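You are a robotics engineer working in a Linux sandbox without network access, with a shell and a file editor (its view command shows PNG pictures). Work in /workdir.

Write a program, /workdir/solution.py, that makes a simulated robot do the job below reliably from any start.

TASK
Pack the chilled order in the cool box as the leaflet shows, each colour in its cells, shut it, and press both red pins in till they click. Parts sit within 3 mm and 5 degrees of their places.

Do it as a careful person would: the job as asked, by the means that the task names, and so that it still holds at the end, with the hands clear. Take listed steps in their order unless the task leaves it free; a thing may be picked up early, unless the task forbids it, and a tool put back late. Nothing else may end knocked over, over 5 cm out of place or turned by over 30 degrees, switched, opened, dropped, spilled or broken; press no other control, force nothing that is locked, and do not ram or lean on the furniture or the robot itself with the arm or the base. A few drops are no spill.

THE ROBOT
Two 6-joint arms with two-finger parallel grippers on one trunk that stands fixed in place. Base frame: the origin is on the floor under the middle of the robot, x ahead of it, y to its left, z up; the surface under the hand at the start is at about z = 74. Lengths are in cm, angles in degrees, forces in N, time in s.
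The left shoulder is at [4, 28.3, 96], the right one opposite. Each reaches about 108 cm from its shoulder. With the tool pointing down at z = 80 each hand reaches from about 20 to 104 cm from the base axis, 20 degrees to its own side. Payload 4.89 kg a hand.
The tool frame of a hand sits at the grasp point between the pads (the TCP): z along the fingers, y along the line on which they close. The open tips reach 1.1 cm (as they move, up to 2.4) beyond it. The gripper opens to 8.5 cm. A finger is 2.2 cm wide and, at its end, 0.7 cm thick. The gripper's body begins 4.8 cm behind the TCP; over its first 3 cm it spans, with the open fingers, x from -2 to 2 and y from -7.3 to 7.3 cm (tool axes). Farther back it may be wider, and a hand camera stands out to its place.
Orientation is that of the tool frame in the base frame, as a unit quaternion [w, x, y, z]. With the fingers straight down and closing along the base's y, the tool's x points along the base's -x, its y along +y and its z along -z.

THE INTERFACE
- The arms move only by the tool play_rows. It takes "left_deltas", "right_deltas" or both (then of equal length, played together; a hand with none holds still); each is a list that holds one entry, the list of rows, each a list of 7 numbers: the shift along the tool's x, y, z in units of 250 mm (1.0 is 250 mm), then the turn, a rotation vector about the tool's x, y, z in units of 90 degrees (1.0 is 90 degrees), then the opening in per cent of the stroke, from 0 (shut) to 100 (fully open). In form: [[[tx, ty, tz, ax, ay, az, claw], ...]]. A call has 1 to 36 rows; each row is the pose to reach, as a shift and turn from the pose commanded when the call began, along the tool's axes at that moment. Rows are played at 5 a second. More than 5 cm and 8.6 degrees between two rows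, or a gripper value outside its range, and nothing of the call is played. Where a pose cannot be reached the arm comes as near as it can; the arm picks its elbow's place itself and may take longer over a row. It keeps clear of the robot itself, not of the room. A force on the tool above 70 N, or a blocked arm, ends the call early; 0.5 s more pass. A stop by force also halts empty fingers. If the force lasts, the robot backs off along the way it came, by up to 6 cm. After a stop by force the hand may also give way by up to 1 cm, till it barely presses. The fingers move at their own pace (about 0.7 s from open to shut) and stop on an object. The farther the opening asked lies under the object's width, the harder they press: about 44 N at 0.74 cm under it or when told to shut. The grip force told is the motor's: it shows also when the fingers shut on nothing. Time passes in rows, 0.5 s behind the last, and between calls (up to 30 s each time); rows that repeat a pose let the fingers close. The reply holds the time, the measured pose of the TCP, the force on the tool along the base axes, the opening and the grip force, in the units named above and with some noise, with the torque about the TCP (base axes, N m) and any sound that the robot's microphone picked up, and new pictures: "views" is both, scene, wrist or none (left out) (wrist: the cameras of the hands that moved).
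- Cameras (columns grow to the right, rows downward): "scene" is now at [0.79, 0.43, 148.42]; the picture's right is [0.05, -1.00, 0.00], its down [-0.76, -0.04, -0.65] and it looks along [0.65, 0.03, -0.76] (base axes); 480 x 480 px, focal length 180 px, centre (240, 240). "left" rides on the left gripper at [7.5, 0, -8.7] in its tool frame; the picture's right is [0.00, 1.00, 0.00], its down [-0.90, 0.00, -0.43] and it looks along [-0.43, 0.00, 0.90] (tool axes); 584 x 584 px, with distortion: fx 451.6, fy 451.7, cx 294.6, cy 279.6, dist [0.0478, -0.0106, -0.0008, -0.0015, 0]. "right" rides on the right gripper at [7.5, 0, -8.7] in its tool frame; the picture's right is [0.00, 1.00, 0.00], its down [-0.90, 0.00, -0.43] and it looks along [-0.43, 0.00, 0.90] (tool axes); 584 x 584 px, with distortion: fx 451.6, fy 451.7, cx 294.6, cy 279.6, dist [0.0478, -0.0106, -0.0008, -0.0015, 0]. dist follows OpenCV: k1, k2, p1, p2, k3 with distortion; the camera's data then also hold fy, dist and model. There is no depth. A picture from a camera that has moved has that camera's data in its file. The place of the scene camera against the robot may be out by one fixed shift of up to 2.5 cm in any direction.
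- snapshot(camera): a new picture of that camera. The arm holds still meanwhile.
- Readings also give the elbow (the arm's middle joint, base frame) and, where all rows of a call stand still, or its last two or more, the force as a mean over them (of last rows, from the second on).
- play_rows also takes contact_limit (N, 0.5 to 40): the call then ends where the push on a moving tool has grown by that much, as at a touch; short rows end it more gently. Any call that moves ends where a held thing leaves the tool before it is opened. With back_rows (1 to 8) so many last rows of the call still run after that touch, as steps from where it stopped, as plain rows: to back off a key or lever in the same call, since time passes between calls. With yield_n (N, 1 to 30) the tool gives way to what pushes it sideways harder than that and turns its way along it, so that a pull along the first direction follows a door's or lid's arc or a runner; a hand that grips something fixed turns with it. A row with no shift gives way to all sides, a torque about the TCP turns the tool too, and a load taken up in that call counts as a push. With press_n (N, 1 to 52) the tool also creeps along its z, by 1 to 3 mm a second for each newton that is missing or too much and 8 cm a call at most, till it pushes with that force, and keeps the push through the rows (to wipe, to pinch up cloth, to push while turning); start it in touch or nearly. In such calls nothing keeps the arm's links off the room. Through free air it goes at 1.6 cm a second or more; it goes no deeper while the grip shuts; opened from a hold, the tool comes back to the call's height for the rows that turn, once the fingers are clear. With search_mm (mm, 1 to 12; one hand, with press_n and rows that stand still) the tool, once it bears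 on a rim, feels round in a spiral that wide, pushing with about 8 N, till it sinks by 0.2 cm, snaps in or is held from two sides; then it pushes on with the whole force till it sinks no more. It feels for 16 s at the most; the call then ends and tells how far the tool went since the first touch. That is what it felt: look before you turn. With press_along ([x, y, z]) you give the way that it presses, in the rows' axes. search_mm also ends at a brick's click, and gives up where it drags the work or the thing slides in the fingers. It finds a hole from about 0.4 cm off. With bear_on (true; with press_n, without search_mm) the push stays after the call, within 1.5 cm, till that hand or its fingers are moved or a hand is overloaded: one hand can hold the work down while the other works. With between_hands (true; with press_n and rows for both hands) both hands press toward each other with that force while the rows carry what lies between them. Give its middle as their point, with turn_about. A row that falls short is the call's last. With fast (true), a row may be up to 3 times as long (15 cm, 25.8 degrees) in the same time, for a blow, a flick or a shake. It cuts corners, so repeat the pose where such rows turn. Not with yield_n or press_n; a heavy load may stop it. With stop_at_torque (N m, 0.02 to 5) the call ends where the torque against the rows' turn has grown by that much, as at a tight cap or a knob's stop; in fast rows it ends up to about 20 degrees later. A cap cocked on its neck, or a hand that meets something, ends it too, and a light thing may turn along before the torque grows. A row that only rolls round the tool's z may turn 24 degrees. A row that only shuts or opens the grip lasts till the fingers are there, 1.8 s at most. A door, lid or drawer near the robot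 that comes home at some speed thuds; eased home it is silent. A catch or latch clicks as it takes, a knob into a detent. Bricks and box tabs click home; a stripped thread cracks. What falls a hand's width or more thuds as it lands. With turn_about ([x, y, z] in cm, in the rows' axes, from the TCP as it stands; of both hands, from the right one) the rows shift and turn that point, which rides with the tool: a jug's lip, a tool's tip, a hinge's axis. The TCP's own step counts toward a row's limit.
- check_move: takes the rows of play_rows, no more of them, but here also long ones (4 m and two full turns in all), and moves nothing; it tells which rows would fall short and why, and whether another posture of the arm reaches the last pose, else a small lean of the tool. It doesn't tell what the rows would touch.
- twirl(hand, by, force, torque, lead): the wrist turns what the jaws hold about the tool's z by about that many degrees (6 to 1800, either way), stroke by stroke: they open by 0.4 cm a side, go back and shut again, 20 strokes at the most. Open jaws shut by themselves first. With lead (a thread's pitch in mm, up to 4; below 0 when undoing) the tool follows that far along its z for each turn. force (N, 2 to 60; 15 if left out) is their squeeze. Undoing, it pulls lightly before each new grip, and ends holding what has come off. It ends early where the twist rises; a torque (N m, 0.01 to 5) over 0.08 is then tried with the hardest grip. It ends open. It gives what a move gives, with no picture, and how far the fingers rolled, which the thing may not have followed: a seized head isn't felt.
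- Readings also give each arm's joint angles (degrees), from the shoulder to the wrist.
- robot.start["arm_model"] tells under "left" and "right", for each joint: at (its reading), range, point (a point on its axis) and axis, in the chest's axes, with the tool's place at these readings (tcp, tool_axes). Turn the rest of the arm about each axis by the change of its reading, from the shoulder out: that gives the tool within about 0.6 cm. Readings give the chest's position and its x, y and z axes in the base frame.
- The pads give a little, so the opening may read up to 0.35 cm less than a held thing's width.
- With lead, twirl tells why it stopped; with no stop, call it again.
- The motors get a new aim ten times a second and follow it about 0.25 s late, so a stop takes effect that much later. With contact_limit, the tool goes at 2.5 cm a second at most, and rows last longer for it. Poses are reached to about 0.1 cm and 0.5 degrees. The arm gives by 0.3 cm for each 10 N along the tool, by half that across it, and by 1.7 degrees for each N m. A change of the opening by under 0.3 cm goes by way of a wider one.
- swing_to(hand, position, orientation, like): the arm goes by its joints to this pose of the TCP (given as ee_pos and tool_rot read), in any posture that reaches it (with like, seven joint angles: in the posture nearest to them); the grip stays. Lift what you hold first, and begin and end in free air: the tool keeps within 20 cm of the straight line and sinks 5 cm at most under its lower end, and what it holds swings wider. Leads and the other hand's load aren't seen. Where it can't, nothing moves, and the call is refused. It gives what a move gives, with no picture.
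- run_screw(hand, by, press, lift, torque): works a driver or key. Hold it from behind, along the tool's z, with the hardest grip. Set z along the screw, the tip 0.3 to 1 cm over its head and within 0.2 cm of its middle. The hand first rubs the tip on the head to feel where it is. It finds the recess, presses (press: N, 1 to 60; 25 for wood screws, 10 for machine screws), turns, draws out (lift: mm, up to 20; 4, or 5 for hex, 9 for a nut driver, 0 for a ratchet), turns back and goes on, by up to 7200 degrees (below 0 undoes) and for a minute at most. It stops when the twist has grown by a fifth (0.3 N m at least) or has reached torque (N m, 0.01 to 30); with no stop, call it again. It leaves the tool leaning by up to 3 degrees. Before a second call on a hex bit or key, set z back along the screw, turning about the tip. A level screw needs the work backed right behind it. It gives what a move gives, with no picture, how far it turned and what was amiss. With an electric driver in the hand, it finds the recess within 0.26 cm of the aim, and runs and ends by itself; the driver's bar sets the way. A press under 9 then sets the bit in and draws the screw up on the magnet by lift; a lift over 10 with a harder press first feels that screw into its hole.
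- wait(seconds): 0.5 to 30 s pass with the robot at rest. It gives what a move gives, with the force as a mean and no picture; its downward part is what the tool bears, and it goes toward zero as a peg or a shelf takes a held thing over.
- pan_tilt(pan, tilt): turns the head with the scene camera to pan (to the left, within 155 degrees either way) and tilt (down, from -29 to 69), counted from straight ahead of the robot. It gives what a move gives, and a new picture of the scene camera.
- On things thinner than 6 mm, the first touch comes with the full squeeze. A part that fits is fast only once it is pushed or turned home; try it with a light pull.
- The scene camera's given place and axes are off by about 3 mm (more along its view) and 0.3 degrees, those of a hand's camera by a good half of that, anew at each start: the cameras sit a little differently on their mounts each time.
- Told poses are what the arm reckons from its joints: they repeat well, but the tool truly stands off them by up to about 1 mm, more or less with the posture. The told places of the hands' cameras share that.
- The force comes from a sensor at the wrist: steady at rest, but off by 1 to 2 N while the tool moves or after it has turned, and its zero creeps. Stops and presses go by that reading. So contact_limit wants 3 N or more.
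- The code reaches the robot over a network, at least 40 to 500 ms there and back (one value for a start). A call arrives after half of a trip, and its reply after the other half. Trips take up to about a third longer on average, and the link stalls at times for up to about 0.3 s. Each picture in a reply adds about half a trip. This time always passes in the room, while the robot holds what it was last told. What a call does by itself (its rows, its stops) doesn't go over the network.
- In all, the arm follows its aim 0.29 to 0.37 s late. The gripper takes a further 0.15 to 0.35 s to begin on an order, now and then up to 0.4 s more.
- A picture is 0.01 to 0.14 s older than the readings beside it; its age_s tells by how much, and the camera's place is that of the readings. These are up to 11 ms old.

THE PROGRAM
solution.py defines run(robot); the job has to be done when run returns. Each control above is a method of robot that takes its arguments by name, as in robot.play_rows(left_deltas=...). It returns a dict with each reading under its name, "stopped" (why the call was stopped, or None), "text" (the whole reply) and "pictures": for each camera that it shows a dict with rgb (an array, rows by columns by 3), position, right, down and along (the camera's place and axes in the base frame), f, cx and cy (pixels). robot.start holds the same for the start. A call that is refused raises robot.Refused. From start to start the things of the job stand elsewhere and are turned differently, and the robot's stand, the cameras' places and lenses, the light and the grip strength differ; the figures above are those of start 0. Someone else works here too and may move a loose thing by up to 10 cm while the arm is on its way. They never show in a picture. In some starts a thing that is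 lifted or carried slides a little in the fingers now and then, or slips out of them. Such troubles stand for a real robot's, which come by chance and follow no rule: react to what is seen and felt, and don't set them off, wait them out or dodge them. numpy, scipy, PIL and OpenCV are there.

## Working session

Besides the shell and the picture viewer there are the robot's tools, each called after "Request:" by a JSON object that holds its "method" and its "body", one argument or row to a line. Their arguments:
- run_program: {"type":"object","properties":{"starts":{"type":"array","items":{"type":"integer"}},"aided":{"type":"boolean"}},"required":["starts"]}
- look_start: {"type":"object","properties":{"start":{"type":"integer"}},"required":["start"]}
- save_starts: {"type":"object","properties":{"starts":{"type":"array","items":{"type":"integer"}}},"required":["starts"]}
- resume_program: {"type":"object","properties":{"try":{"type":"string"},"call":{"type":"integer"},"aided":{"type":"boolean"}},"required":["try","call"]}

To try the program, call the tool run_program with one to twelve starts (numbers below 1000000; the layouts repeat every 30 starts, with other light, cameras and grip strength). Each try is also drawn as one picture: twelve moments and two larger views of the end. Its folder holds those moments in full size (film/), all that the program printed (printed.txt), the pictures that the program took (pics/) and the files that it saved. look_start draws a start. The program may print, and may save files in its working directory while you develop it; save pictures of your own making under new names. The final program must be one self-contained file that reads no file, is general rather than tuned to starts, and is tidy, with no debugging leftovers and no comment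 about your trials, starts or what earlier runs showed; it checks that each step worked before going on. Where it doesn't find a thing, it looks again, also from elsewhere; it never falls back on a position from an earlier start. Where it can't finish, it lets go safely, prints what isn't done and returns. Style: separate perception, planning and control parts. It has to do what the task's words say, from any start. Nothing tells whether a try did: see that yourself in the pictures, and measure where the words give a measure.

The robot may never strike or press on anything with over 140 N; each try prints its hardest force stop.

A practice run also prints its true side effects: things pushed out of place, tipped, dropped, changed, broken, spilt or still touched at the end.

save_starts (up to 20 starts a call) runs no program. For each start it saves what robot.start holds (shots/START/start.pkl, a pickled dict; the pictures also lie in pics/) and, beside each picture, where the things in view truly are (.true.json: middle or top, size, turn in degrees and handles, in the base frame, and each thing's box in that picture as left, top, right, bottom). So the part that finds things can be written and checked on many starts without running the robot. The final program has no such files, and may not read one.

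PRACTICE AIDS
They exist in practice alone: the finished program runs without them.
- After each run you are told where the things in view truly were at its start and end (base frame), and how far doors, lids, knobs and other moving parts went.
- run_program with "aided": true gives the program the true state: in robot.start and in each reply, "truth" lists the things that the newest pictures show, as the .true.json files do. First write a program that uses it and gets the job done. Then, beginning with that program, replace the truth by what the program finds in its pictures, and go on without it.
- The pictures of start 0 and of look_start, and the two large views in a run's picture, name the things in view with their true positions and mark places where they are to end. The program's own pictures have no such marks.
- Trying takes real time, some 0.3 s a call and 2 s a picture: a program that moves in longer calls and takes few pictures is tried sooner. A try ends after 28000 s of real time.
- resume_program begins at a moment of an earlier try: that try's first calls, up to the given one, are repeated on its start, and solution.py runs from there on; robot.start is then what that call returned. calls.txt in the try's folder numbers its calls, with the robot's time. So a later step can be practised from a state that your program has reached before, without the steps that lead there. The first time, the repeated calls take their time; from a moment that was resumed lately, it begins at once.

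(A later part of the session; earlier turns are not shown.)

```bash
cd /workdir && cat src/10_geometry.py src/20_models.py
```

```text
"""Packs the chilled order into the cool box as its leaflet shows, shuts it and pins the lid.

Lengths are in cm, angles in degrees, forces in N. A pose is a 4 x 4 matrix. The "station" frame
has its origin on the floor under the middle of the cool box, x away from the robot, y to the left.

The file has five parts: geometry, models, perception, planning and control; the job comes last.
"""
from contextlib import suppress
from dataclasses import dataclass
from functools import cached_property, lru_cache
from itertools import cycle, islice, product, takewhile

import cv2
import numpy as np
from scipy.sparse.csgraph import dijkstra
from scipy.spatial import ConvexHull
from scipy.spatial.transform import Rotation

# ======================================================================================
# Geometry
# ======================================================================================

UP = np.array([0.0, 0.0, 1.0])


def unit(v):
    return v / np.maximum(np.linalg.norm(v, axis=-1, keepdims=True), 1e-12)


def shift(x=0.0, y=0.0, z=0.0):
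    pose = np.eye(4)
    pose[:3, 3] = x, y, z
    return pose


def turn(axis, degrees):
    """The rotation about 'x', 'y' or 'z' as a pose; an array of angles gives an array of poses."""
    angle = np.radians(degrees)
    i, j = {"x": (1, 2), "y": (2, 0), "z": (0, 1)}[axis]
    pose = np.broadcast_to(np.eye(4), np.shape(angle) + (4, 4)).copy()
    pose[..., i, i] = pose[..., j, j] = np.cos(angle)
    pose[..., j, i] = np.sin(angle)
    pose[..., i, j] = -np.sin(angle)
    return pose


def twist(step):
    """The pose that shifts by step[:3] and turns by the rotation vector step[3:] (radians); steps may be stacked."""
    pose = np.broadcast_to(np.eye(4), step.shape[:-1] + (4, 4)).copy()
    pose[..., :3, 3] = step[..., :3]
    pose[..., :3, :3] = Rotation.from_rotvec(step[..., 3:]).as_matrix()
    return pose


def step_of(pose):
    """The inverse of twist."""
    return np.r_[pose[:3, 3], Rotation.from_matrix(pose[:3, :3]).as_rotvec()]


def inverse(pose):
    return np.linalg.inv(pose)


def apply(pose, points):
    """Points (n x 3) carried by one pose or by an array of poses."""
    return np.asarray(points, float) @ np.swapaxes(pose[..., :3, :3], -1, -2) + pose[..., None, :3, 3]


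def moved(pose, offset):
    """The pose shifted along the base axes."""
    return shift(*offset) @ pose


def about(point, motion):
    """The motion carried out about a point instead of the origin."""
    return shift(*point) @ motion @ shift(*-np.asarray(point))


def at_height(pose, z):
    return moved(pose, (z - pose[2, 3]) * UP)


def angle_between(a, b):
    return np.degrees(np.arccos(np.clip(np.sum(unit(a) * unit(b), axis=-1), -1.0, 1.0)))


def straight(start, end, spacing=4.0, turn_spacing=7.0):
    """Evenly spaced poses on the straight way from start (left out) to end."""
    step = step_of(inverse(start) @ end)
    count = int(max(np.linalg.norm(step[:3]) / spacing, np.degrees(np.linalg.norm(step[3:])) / turn_spacing)) + 1
    return np.array([start @ twist(step * k / count) for k in range(1, count + 1)])


def path(*corners, spacing):
    """Poses that lead straight from corner to corner; the first one is left out."""
    return np.vstack([straight(a, b, spacing) for a, b in zip(corners, corners[1:])])


class Piece:
    """A convex piece of one colour (tone)."""

    def __init__(self, points, tone):
        points = np.unique(np.round(points, 6), axis=0)
        hull = ConvexHull(points)
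        self.tone = tone
        self.corners = points[hull.vertices]
        self.planes = np.unique(hull.equations.round(5) + 0.0, axis=0)
        self.facets = points[hull.simplices]
        self.normals = normals = hull.equations[:, :3]
        self.edges = np.array([
            [*points[np.delete(simplex, k)], normals[face], normals[other]]
            for face, simplex in enumerate(hull.simplices)
            for k, other in enumerate(hull.neighbors[face])
            if face < other and normals[face] @ normals[other] < 0.9999])

    def distance(self, points):
        """A lower bound on the distance of the points from the piece; below zero inside it."""
        return (points @ self.planes[:, :3].T + self.planes[:, 3]).max(axis=-1)

    def hides(self, points, eye, skin=0.03):
        """Whether the piece lies between each point and the eye."""
        near = points @ self.planes[:, :3].T + self.planes[:, 3] + skin
        slope = self.planes[:, :3] @ eye + self.planes[:, 3] + skin - near
        crossing = -near / np.where(np.abs(slope) < 1e-9, 1e-9, slope)
        enters = np.where(slope <= -1e-9, crossing, 0.0).max(axis=1)
        leaves = np.where(slope > -1e-9, crossing, 1.0).min(axis=1)
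        return np.maximum(enters, 0.0) < np.minimum(leaves, 1.0)


def block(xs, ys, zs, tone=None, rounding=0.0):
    """A box between the given bounds, with rounded edges if asked for."""
    bounds = np.sort([xs, ys, zs], axis=1)
    octant = unit(np.array([d for d in product(range(3), repeat=3) if sum(d) == 2] + [(1, 1, 1)], float))
    points = [bounds.mean(axis=1) + np.array(signs) * (np.ptp(bounds, axis=1) / 2 + rounding * (octant - 1))
              for signs in product((-1, 1), repeat=3)]
    return Piece(np.vstack(points), tone)


def lathe(profile, tone, x=0.0, y=0.0, sides=24):
    """A piece turned about the upright through x, y; the profile lists (radius, height)."""
    angles = np.linspace(0, 2 * np.pi, sides, endpoint=False)
    return Piece([(x + r * np.cos(a), y + r * np.sin(a), z) for r, z in profile for a in angles], tone)


def both(half):
    return -half, half


class Shape:
    """A rigid thing made of convex pieces."""

    def __init__(self, *pieces):
        self.pieces = pieces
        self.corners = np.vstack([piece.corners for piece in pieces])
        self.low, self.high = self.corners.min(axis=0), self.corners.max(axis=0)
        self.middle = (self.low + self.high) / 2
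        self.radius = np.linalg.norm(self.corners - self.middle, axis=1).max()

    def distance(self, points):
        return np.min([piece.distance(points) for piece in self.pieces], axis=0)

    def hides(self, points, eye):
        return np.any([piece.hides(points, eye) for piece in self.pieces], axis=0)

    @cached_property
    def edge_samples(self):
        """Points on the edges, with direction, both face normals, the length stood for and the piece's number."""
        rows = []
        for number, piece in enumerate(self.pieces):
            for a, b, first, second in piece.edges:
                length = np.linalg.norm(b - a)
                count = int(length / 0.35) + 1
                rows += [np.r_[a + (b - a) * (k + 0.5) / count, unit(b - a), first, second, length / count, number]
                         for k in range(count)]
        rows = np.array(rows)
        across = 0.02 * unit(rows[:, 6:9] - rows[:, 9:12])
        seam = np.zeros(len(rows), bool)
        for number, piece in enumerate(self.pieces):
            alike = np.array([other.tone == piece.tone for other in self.pieces])[rows[:, 13].astype(int)]
            covered = np.minimum(piece.distance(rows[:, :3] + across), piece.distance(rows[:, :3] - across)) < -0.005
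            seam |= covered & alike & (rows[:, 13] != number)
        return rows[~seam]

    @cached_property
    def patches(self):
        """The outer surface in equal patches: their places, normals and tones."""
        facets = np.vstack([piece.facets for piece in self.pieces])
        normals = np.vstack([piece.normals for piece in self.pieces])
        tones = np.concatenate([[piece.tone] * len(piece.facets) for piece in self.pieces])
        areas = np.linalg.norm(np.cross(facets[:, 1] - facets[:, 0], facets[:, 2] - facets[:, 0]), axis=1) / 2
        count = 1500
        chance = np.random.default_rng(0)
        chosen = chance.choice(len(facets), count, p=areas / areas.sum())
        places = np.einsum("nk,nkj->nj", chance.dirichlet(np.ones(3), count), facets[chosen])
        outer = np.flatnonzero(self.distance(places + 0.03 * normals[chosen]) > 0.0)
        spread, apart = [], np.full(len(outer), np.inf)
        for _ in range(160):
            spread.append(outer[np.argmax(apart)])
            apart = np.minimum(apart, np.linalg.norm(places[outer] - places[spread[-1]], axis=1))
        return places[spread], normals[chosen][spread], tones[chosen][spread]

    @cached_property
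    def skin(self):
        """Well spread points on the surface, for collision checks."""
        points = np.vstack([self.corners, self.edge_samples[:, :3]])
        _, first = np.unique(np.round(points / max(0.6, self.radius / 7)), axis=0, return_index=True)
        return points[first]


class Body:
    """A shape at a pose."""

    def __init__(self, shape, pose):
        self.shape, self.pose = shape, pose

    @property
    def middle(self):
        return apply(self.pose, [self.shape.middle])[0]

    @property
    def bounds(self):
        corners = apply(self.pose, self.shape.corners)
        return corners.min(axis=0), corners.max(axis=0)

    def displacement(self, pose):
        """How far any of its corners would be from where it is now, if the body took that pose."""
        return np.linalg.norm(apply(pose, self.shape.corners) - apply(self.pose, self.shape.corners), axis=1).max()

    def distance(self, points, radii=0.0, far=3.0):
        """The gap between the body and each of the balls, counted up to far."""
        local = apply(inverse(self.pose), points)
        radii = np.broadcast_to(radii, len(local))
        gap = np.full(len(local), far)
        near = np.maximum(self.shape.low - local, local - self.shape.high).max(axis=1) < radii + far
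        if near.any():
            gap[near] = np.minimum(self.shape.distance(local[near]) - radii[near], far)
        return gap

    def gap(self, other):
        """The gap between two bodies, counted up to 3 cm."""
        return min(a.distance(apply(b.pose, b.shape.skin)).min() for a, b in ((self, other), (other, self)))

    def off_sight(self, points, eye):
        """How far the lines from the eye to the points pass from the ball around the body."""
        sight, middle = points - eye, self.middle - eye
        reach = np.clip(sight @ middle / np.sum(sight ** 2, axis=1), 0.0, 1.0)
        return np.linalg.norm(reach[:, None] * sight - middle, axis=1) - self.shape.radius

    def may_hide(self, other, eye):
        return self.off_sight(other.middle[None], eye)[0] < other.shape.radius

    def hides(self, points, eye):
        """Whether the body lies between each point and the eye."""
        near = self.off_sight(points, eye) < 0
        hidden = np.zeros(len(points), bool)
        if near.any():
            back = inverse(self.pose)
            hidden[near] = self.shape.hides(apply(back, points[near]), apply(back, [eye])[0])
        return hidden


# ======================================================================================
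# Models: the parts, the station, the leaflet's plan and the robot
# ======================================================================================

TABLE_Z, BOARD_Z, FLOOR_Z, LID_Z = 74.0, 75.2, 76.8, 82.8
WALL_Z, RIM_Z, LIP_Z = 81.75, 82.7, 83.5       # of the box's rounded edges, as they look
TABLE_X, TABLE_Y = (-48.7, 30.0), (-61.5, 57.8)
BOARD_X, BOARD_Y = (-23.1, 10.5), (-43.8, 39.65)
CELL_PITCH, LIP_Y, HOLE_Y, LID_EAR = 4.2, 9.82, 13.8, 1.35
PIN_TRAVEL = 1.0            # from where a pin rests in its hole to where it is pressed home
STRIP_RACKS = {"brown strip": [(-14.0, 8.5), (-19.0, 8.5)], "yellow strip": [(-14.0, -8.0), (-19.0, -8.0)]}
PIN_HOLDERS, HOLDER_Z = [(-7.5, -17.5), (7.5, -17.5)], 78.2


@dataclass(frozen=True, eq=False)
class Grip:
    """A place where the pads may close on a part. The hand may spin about its frame's z and lean against it."""
    frame: np.ndarray
    width: float
    depth: float                # from that place to the fingertips
    spins: tuple = ()           # none listed means any
    skew: float = 0.0           # how much wider the part is for pads that meet it at a slant

    @property
    def span(self):
        return self.width + self.skew


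@dataclass(frozen=True, eq=False)
class Kind:
    """A kind of part. Its frame has the origin under its foot and z along its upright axis."""
    name: str
    tone: str
    shape: Shape
    grips: tuple
    rests: tuple                # the ways it can rest on a level surface, as rotations
    is_round: bool
    lean_limit: float = 35.0    # of the hand against its axis while it is put in
    entry: float = LIP_Z - FLOOR_Z      # how deep it sits in its place

    def resting(self, rest, x, y, yaw, surface):
        """Its pose with its middle over x, y, resting on a surface of that height."""
        pose = turn("z", yaw) @ rest
        middle = apply(pose, [self.shape.middle])[0]
        return moved(pose, (x - middle[0], y - middle[1], surface - apply(pose, self.shape.corners)[:, 2].min()))


UPRIGHT, ON_SIDE, ON_EDGE = np.eye(4), turn("y", 90), turn("x", 90)


def grips(width, *places, spins=()):
    """Grips on a part's upright axis, each given by its height and depth."""
    return tuple(Grip(shift(z=height), width, depth, spins) for height, depth in places)


def juice_bottle(name, tone):
    shape = Shape(lathe([(1.52, 0.0), (1.78, 0.3), (1.78, 1.15)], tone),
                  lathe([(1.79, 1.15), (1.79, 4.25)], "white"),
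                  lathe([(1.78, 4.25), (1.78, 5.45), (1.35, 6.35), (0.85, 7.2)], tone),
                  lathe([(1.2, 7.2), (1.2, 8.7), (1.1, 8.8)], tone))
    holds = grips(2.4, (8.0, 0.85)) + grips(3.56, (4.6, 1.0), (1.8, 1.0))
    return Kind(name, tone, shape, holds, (UPRIGHT, ON_SIDE), True)


def grid_strip(name, tone, length, slots):
    """A strip along x, with two slots between the given heights. Lying flat, it is held by its edges at one end."""
    half, cut = length / 2, CELL_PITCH / 2
    web = (0.0, slots[0]) if slots[0] > 0 else (slots[1], 5.0)
    teeth = [(-half, -cut - 0.18), both(cut - 0.18), (cut + 0.18, half)]
    shape = Shape(block(both(half), both(0.15), web, tone), *[block(xs, both(0.15), slots, tone) for xs in teeth])
    by_edges = tuple(Grip(shift(x, 0.0, 2.5) @ ON_SIDE, 5.0, depth, (90, 270))
                     for depth in (0.6, 0.07) for x in both(half - 0.5))
    return Kind(name, tone, shape, grips(0.3, (4.1, 0.9), spins=(0, 180)) + by_edges, (UPRIGHT, ON_EDGE), False, 20.0)


def hole(x, y, z):
    return lathe([(0.45, z - 0.02), (0.45, z)], "hole", x, y, sides=16)


def ears(zs):
    """The two ears of the box or the lid, with their holes."""
    return [piece for side in (-1, 1) for piece in (block(both(2.0), (side * 11.6, side * 15.3), zs, "white"),
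                                                    hole(0.0, side * HOLE_Y, zs[1]))]


CARROT = juice_bottle("carrot juice", "orange")
KALE = juice_bottle("kale juice", "green")
BEET = juice_bottle("beet juice", "purple")
LOGGER = Kind("temperature logger", "dark",
              Shape(lathe([(1.42, 0.0), (1.73, 0.3), (1.73, 5.8), (1.19, 6.6)], "dark"),
                    lathe([(1.19, 6.6), (1.19, 8.4), (1.0, 8.6)], "dark")),
              grips(2.4, (7.8, 0.85)) + grips(3.46, (4.6, 1.0), (1.8, 1.0)), (UPRIGHT, ON_SIDE), True)
ICE = Kind("ice block", "ice",
           Shape(block(both(1.05), both(2.8), (0.0, 8.4), "ice", rounding=0.42),
                 lathe([(0.68, 8.4), (0.68, 9.05)], "white", sides=16)),
           grips(2.1, (7.55, 0.7), (6.6, 1.2), spins=(90, 270)) + grips(5.6, (6.6, 0.7), (6.6, 0.3), spins=(0, 180))
           + grips(2.1, (2.0, 1.2), spins=(90, 270)) + grips(5.6, (2.0, 0.6), spins=(0, 180)),
           (UPRIGHT, ON_SIDE, ON_EDGE), False, 25.0)
BROWN = grid_strip("brown strip", "brown", 13.25, (2.5, 5.0))
YELLOW = grid_strip("yellow strip", "yellow", 12.15, (0.0, 2.5))
STRIPS = (BROWN, YELLOW)
LID = Kind("lid", "white",
           Shape(block(both(8.33), both(11.62), (0.0, 5.03), "white"),
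                 block(both(1.17), both(4.97), (5.03, 7.0), "white"), *ears((0.0, LID_EAR))),
           grips(2.4, (6.3, 0.9), spins=(90, 270)), (UPRIGHT,), False, 20.0, 3.2)
PIN = Kind("pin", "red",
           Shape(lathe([(0.23, 0.0), (0.4, 0.45), (0.4, 2.6)], "red", sides=16),
                 lathe([(1.0, 2.6), (1.0, 3.9), (0.9, 4.0)], "red")),
           grips(2.0, (3.2, 0.8), (3.3, 0.55), (3.5, 0.3), (4.0, 0.75), (2.75, 0.3)), (UPRIGHT, ON_SIDE), True, 55.0, 2.6)


def cell(row, column):
    return shift(row * CELL_PITCH, column * CELL_PITCH, FLOOR_Z)


# The leaflet's steps in their order: a kind of part and its places in the station frame.
LEAFLET = [
    (BROWN, [cell(side / 2, 0) @ turn("z", 90) for side in (1, -1)]),
    (YELLOW, [cell(0, side / 2) for side in (1, -1)]),
    (ICE, [shift(x, y, FLOOR_Z) @ turn("z", 90) for y in (8.3, -8.3) for x in (3.23, -3.23)]),
    (LOGGER, [cell(0, 0)]),
    (KALE, [cell(1, 0), cell(-1, 0)]),
    (BEET, [cell(0, 1), cell(0, -1)]),
    (CARROT, [cell(row, column) for row in (1, -1) for column in (1, -1)]),
    (LID, [shift(0, 0, LID_Z)]),
    (PIN, [shift(0, side * HOLE_Y, LID_Z + LID_EAR - PIN.entry + PIN_TRAVEL) for side in (-1, 1)]),
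]

# The racks and holders in which the parts stand that cannot safely stand by themselves.
SOCKETS = {kind: [shift(x, y, BOARD_Z) @ turn("z", 90) for x, y in STRIP_RACKS[kind.name]] for kind in STRIPS}
SOCKETS[PIN] = [shift(x, y, HOLDER_Z - PIN.entry) for x, y in PIN_HOLDERS]


def cool_box():
    pieces = [block(both(8.33), both(11.62), (BOARD_Z, FLOOR_Z), "white"), *ears((RIM_Z - 1.4, RIM_Z))]
    for s in (-1, 1):
        pieces += [block((s * 6.17, s * 8.33), both(11.62), (BOARD_Z, RIM_Z), "white"),
                   block(both(8.33), (s * 9.45, s * 11.62), (BOARD_Z, RIM_Z), "white"),
                   block((s * 6.17, s * 6.93), both(10.2), (RIM_Z, LIP_Z), "white"),
                   block(both(6.93), (s * 9.45, s * 10.2), (RIM_Z, LIP_Z), "white"),
                   block(both(6.17), (s * 6.67, s * 7.15), (FLOOR_Z, WALL_Z), "white"),
                   block(both(0.3), (s * 7.15, s * 9.45), (FLOOR_Z, WALL_Z), "white")]
        pieces += [block(xs, (s * 6.15, s * 6.67), (FLOOR_Z, WALL_Z), "white")
                   for xs in ((-6.17, -2.28), both(1.92), (2.28, 6.17))]
    return Shape(*pieces)


def fittings():
    """The wooden things on the board: strip racks, ice racks, pin holders and the box's corner blocks."""
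    shapes = [Shape(*[block((x + s * 0.2, x + s * 0.8), (y - 4.4, y + 4.4), (BOARD_Z, 76.3), "wood") for s in (-1, 1)])
              for places in STRIP_RACKS.values() for x, y in places]
    shapes.append(Shape(*[block((-19.42, -15.58), (y - 0.24, y + 0.24), (BOARD_Z, 76.3), "wood")
                          for first in (-19.14, -25.35, -31.56, -37.77) for y in (first, first - 2.67)]))
    shapes += [Shape(block((x - 1.6, x + 1.6), (y - 1.6, y + 1.6), (BOARD_Z, HOLDER_Z), "wood"), hole(x, y, HOLDER_Z))
               for x, y in PIN_HOLDERS]
    shapes += [Shape(block((a * 8.4, a * 9.4), (b * 9.0, b * 12.7), (BOARD_Z, 77.2), "wood"),
                     block((a * 5.7, a * 9.4), (b * 11.7, b * 12.7), (BOARD_Z, 77.2), "wood"))
               for a, b in product((-1, 1), repeat=2)]
    return shapes


BOX = cool_box()
TABLE = Shape(block((TABLE_X[0], TABLE_X[1] + 10), (TABLE_Y[0], 150.0), (60.0, TABLE_Z), "wood"))
BOARD = Shape(block(BOARD_X, BOARD_Y, (TABLE_Z, BOARD_Z), "mat"))
LEAFLET_STAND = Shape(Piece([(x, y, z) for y in (-22.8, 19.2) for x, z in ((11.2, 74.0), (25.8, 100.6), (30.0, 74.0))],
                            "white"))
ROOM = [Shape(block((-160.0, -33.0), (-110.0, -63.8), (0.0, 200.0))),       # storage rack
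        Shape(block((32.0, 60.0), (-110.0, 150.0), (0.0, 200.0))),          # back wall
        Shape(block((-160.0, 60.0), (-130.0, -100.0), (0.0, 200.0))),       # side wall
        Shape(block((-10.0, 60.0), (-70.0, 150.0), (144.0, 200.0)))]        # wall shelf
FITTINGS = fittings()
ON_TABLE = [BOX, LEAFLET_STAND, *FITTINGS]
LID_HOLES = [Shape(hole(0.0, side * HOLE_Y, LID_Z + LID_EAR)) for side in (-1, 1)]
CLUTTER = Shape(block(TABLE_X, TABLE_Y, (TABLE_Z, 85.0)))                   # where loose things may be

SIDES = {"left": 1, "right": -1}
UPPER_ARM, FOREARM, ARM_OFFSET, WRIST_LINK, HAND_LINK = 42.5, 39.2, 13.4, 10.0, 24.2
JOINT_LOW = np.array([-100.0, -60.0, 14.0, -50.0, 22.0, -168.0])
JOINT_HIGH = np.array([100.0, 100.0, 152.0, 260.0, 158.0, 168.0])
STROKE = 8.5
POINTING_DOWN = turn("y", 180)
CAMERA_MOUNT = shift(7.5, 0.0, -8.7) @ turn("y", -25.4) @ turn("z", 90)
TRUNK = Body(Shape(block((-20.0, 22.0), both(55.0), (0.0, 82.0)), block(both(8.0), both(7.0), (0.0, 160.0))), np.eye(4))


def shoulder(side):
    return np.array([6.0, 42.0 * SIDES[side], 96.0])


def arm_frames(side, joints):
    """The frames at the shoulder, elbow, first wrist joint and tool, for joint angles (... x 6)."""
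    s, q = SIDES[side], np.moveaxis(np.asarray(joints, float), -1, 0)
    upper = shift(*shoulder(side)) @ turn("z", -s * q[0]) @ turn("y", q[1])
    elbow = upper @ shift(z=UPPER_ARM) @ turn("y", q[2])
    wrist = elbow @ shift(0, -s * ARM_OFFSET, FOREARM) @ turn("y", -q[3])
    tool = (wrist @ shift(WRIST_LINK) @ turn("x", s * q[4]) @ turn("y", q[5]) @ turn("x", s * 90) @ turn("z", 180)
            @ shift(z=HAND_LINK))
    return upper, elbow, wrist, tool


def arm_joints(side, tool):
    """The joint angles, elbow up, for tool poses (... x 4 x 4); NaN where the arm cannot take the pose."""
    s, along = SIDES[side], tool[..., :3, 2]
    centre = tool[..., :3, 3] - HAND_LINK * along - shoulder(side)
    with np.errstate(invalid="ignore"):
        pan = (np.arctan2(centre[..., 1], centre[..., 0])
               + s * np.arcsin(ARM_OFFSET / np.hypot(centre[..., 0], centre[..., 1])))
        ahead = np.stack([np.cos(pan), np.sin(pan), 0 * pan], axis=-1)
        across = np.cross(UP, ahead)
        link = unit(np.cross(along, across))
        wrist = centre - WRIST_LINK * link
        out, high = np.sum(wrist * ahead, axis=-1), wrist[..., 2]
        bend = np.arccos((out ** 2 + high ** 2 - UPPER_ARM ** 2 - FOREARM ** 2) / (2 * UPPER_ARM * FOREARM))
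        lift = np.arctan2(out, high) - np.arctan2(FOREARM * np.sin(bend), UPPER_ARM + FOREARM * np.cos(bend))
        pitch = lift + bend + np.arctan2(link[..., 2], np.sum(link * ahead, axis=-1))
        sway = np.arccos(-s * np.sum(along * across, axis=-1))
        roll = -s * np.arctan2(np.sum(link * tool[..., :3, 1], axis=-1), -np.sum(link * tool[..., :3, 0], axis=-1))
        joints = np.degrees(np.stack([-s * pan, lift, bend, pitch, sway, roll], axis=-1))
        possible = np.all((joints >= JOINT_LOW) & (joints <= JOINT_HIGH), axis=-1)
    return np.where(possible[..., None], joints, np.nan)


def fingertip(opening):
    """How far the fingertips reach beyond the TCP."""
    return float(np.interp(opening, [0.0, 1.2, 2.4, 4.0, 5.6, 7.0, 8.5], [2.39, 2.42, 2.38, 2.23, 1.96, 1.6, 1.07]))


@lru_cache(maxsize=None)
def hand_balls(opening):
    """Balls (x, y, z, radius) in the tool frame that fill the gripper, with its camera."""
    half, tip = opening / 2, fingertip(opening)
    knuckle, heel = np.array([half + 0.9, tip - 4.4]), np.array([half + 2.5, tip - 4.9])
    crank = np.array([5.4 + opening * 0.13, -6.4 - opening * 0.3])
    finger = [(x, half + y, tip, 0.0) for x in (-1.1, 0.0, 1.1) for y in (0.0, 0.7)]
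    finger += [(x, half + 0.35, tip - z, 0.35) for x in (-0.78, 0.0, 0.78) for z in (0.35, 1.0, 1.7, 2.4, 3.2)]
    finger += [(x, half + 0.95, tip - z, 0.35) for x in (-0.35, 0.35) for z in (1.05, 1.8, 2.6, 3.3)]
    finger += [(x, *(knuckle + k * ((1.3, -6.8) - knuckle)), 0.85) for x in (-1.2, 0.0, 1.2) for k in (0, 0.3, 0.6)]
    finger += [(x, *(heel + k * (crank - heel)), 0.95) for x in (-0.6, 0.6) for k in (0, 0.25, 0.5, 0.75, 1)]
    body = [(0.0, y, -6.9, 2.2) for y in (-2.2, 0.0, 2.2)] + [(0.0, 0.0, -z, 4.4) for z in (12, 15, 18)]
    body += [(-4.3, y, -z, 1.9) for y in (-0.8, 0.8) for z in (8.4, 10.3)]
    camera = [(5.3, 0.0, -11.0, 1.5)] + [(8.1, y, -9.2, 2.3) for y in (-1.0, 1.0)]
    return np.array(finger + [(x, -y, z, r) for x, y, z, r in finger] + body + camera)


def link_balls(side, joints):
    """Centres (... x n x 3) and radii of balls that fill the arm's links with a margin; the wrist comes first."""
    s = SIDES[side]
    upper, elbow, wrist, tool = arm_frames(side, joints)
    groups = [(tool, [(0, 0, -z) for z in (21, 24, 27)], 5.0),
              (wrist, [(x, 0, 0) for x in (-2, 2, 6)] + [(0, s * y, 0) for y in (4, 8, 12, 15)], 5.0),
              (elbow, [(0, -s * 0.7, z) for z in np.linspace(8, FOREARM, 11)], 5.0),
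              (upper, [(0, -s * y, UPPER_ARM) for y in (0, 7, 14)], 7.0),
              (upper, [(0, -s * 13.8, z) for z in np.linspace(0, 36, 7)], 6.5)]
    return (np.concatenate([apply(frame, centres) for frame, centres, _ in groups], axis=-2),
            np.concatenate([np.full(len(centres), radius) for _, centres, radius in groups]))


class Part(Body):
    """A part of the order, where it was last seen."""

    def __init__(self, kind, pose):
        super().__init__(kind.shape, pose)
        self.kind = kind
        self.place = None       # the number of the leaflet's place that it has been packed into

    @property
    def packed(self):
        return self.place is not None

    @property
    def tilt(self):
        return angle_between(self.pose[:3, 2], UP)

    @property
    def is_fallen(self):
        return self.tilt > 5.0

    @property
    def is_askew(self):
        """Whether it neither stands nor lies level."""
        if self.kind.is_round:
            return 2.0 < self.tilt % 90.0 < 88.0
        return angle_between(np.abs(self.pose[2, :3]), np.eye(3)).min() > 2.0


class Scene:
    """What is known of the workplace: where the station is, and the parts found so far."""

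    def __init__(self, station, parts=()):
        self.station = station
        self.parts = list(parts)

    def without(self, parts):
        return Scene(self.station, [part for part in self.parts if part not in parts])

    def bodies(self, shapes):
        return [Body(shape, self.station) for shape in shapes]

    def obstacles(self, without=None):
        return [TRUNK, *self.bodies([TABLE, BOARD, *ON_TABLE, *ROOM]), *(p for p in self.parts if p is not without)]

    def screens(self, without=None):
        return [body for body in self.bodies(ON_TABLE) + self.parts if body is not without]

    def landmark(self, kind, pose):
        """The box, hole or rack into which a part goes to take this pose; None if it goes onto the table."""
        if self.at_box(pose) and kind is not PIN:
            return Body(BOX, self.station)
        sockets = self.bodies(FITTINGS + LID_HOLES) if kind in SOCKETS else []
        return next((body for body in sockets if np.linalg.norm(body.middle - pose[:3, 3]) < 2.0), None)

    def next_kind(self):
        """The kind of part that the leaflet asks for next; None when all are packed."""
        return next((kind for kind, _ in LEAFLET if self.open_places(kind)), None)

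    def missing(self, kind):
        return len(dict(LEAFLET)[kind]) - sum(part.kind is kind for part in self.parts)

    def loose(self, kind):
        return [part for part in self.parts if part.kind is kind and not part.packed]

    def open_places(self, kind):
        """The leaflet's places for the kind that are still empty, by their numbers."""
        filled = [part.place for part in self.parts if part.kind is kind]
        return {number: self.station @ pose for number, pose in enumerate(dict(LEAFLET)[kind]) if number not in filled}

    def local(self, points):
        return apply(inverse(self.station), points)

    def spread(self, xs, ys, z, count=25):
        """Points all over a level rectangle of the station."""
        return apply(self.station, list(product(np.linspace(*xs, count), np.linspace(*ys, count), [z])))

    def at_box(self, pose):
        """Whether a part at this pose is in or on the box."""
        x, y, z = self.local([pose[:3, 3]])[0]
        return abs(x) < BOX.high[0] and abs(y) < (BOX.high[1] if z > 80.0 else 11.6) and z > FLOOR_Z - 0.3

    def on_table(self, point):
        x, y, _ = self.local([point])[0]
        return TABLE_X[0] < x < TABLE_X[1] and TABLE_Y[0] < y < TABLE_Y[1]

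    def off_board(self, points):
        """How far the points lie outside the board, seen from above; below zero over it."""
        x, y, _ = self.local(points).T
        return np.max([BOARD_X[0] - x, x - BOARD_X[1], BOARD_Y[0] - y, y - BOARD_Y[1]], axis=0)

    def surface(self, point):
        """The height of the board or the table under a point."""
        return BOARD_Z if self.off_board([point])[0] < 0 else TABLE_Z

    def may_bear(self, points, surface):
        """Whether things roughly over these points could rest on a surface of that height."""
        return self.off_board(points) * (1 if surface == BOARD_Z else -1) < 1.5
```

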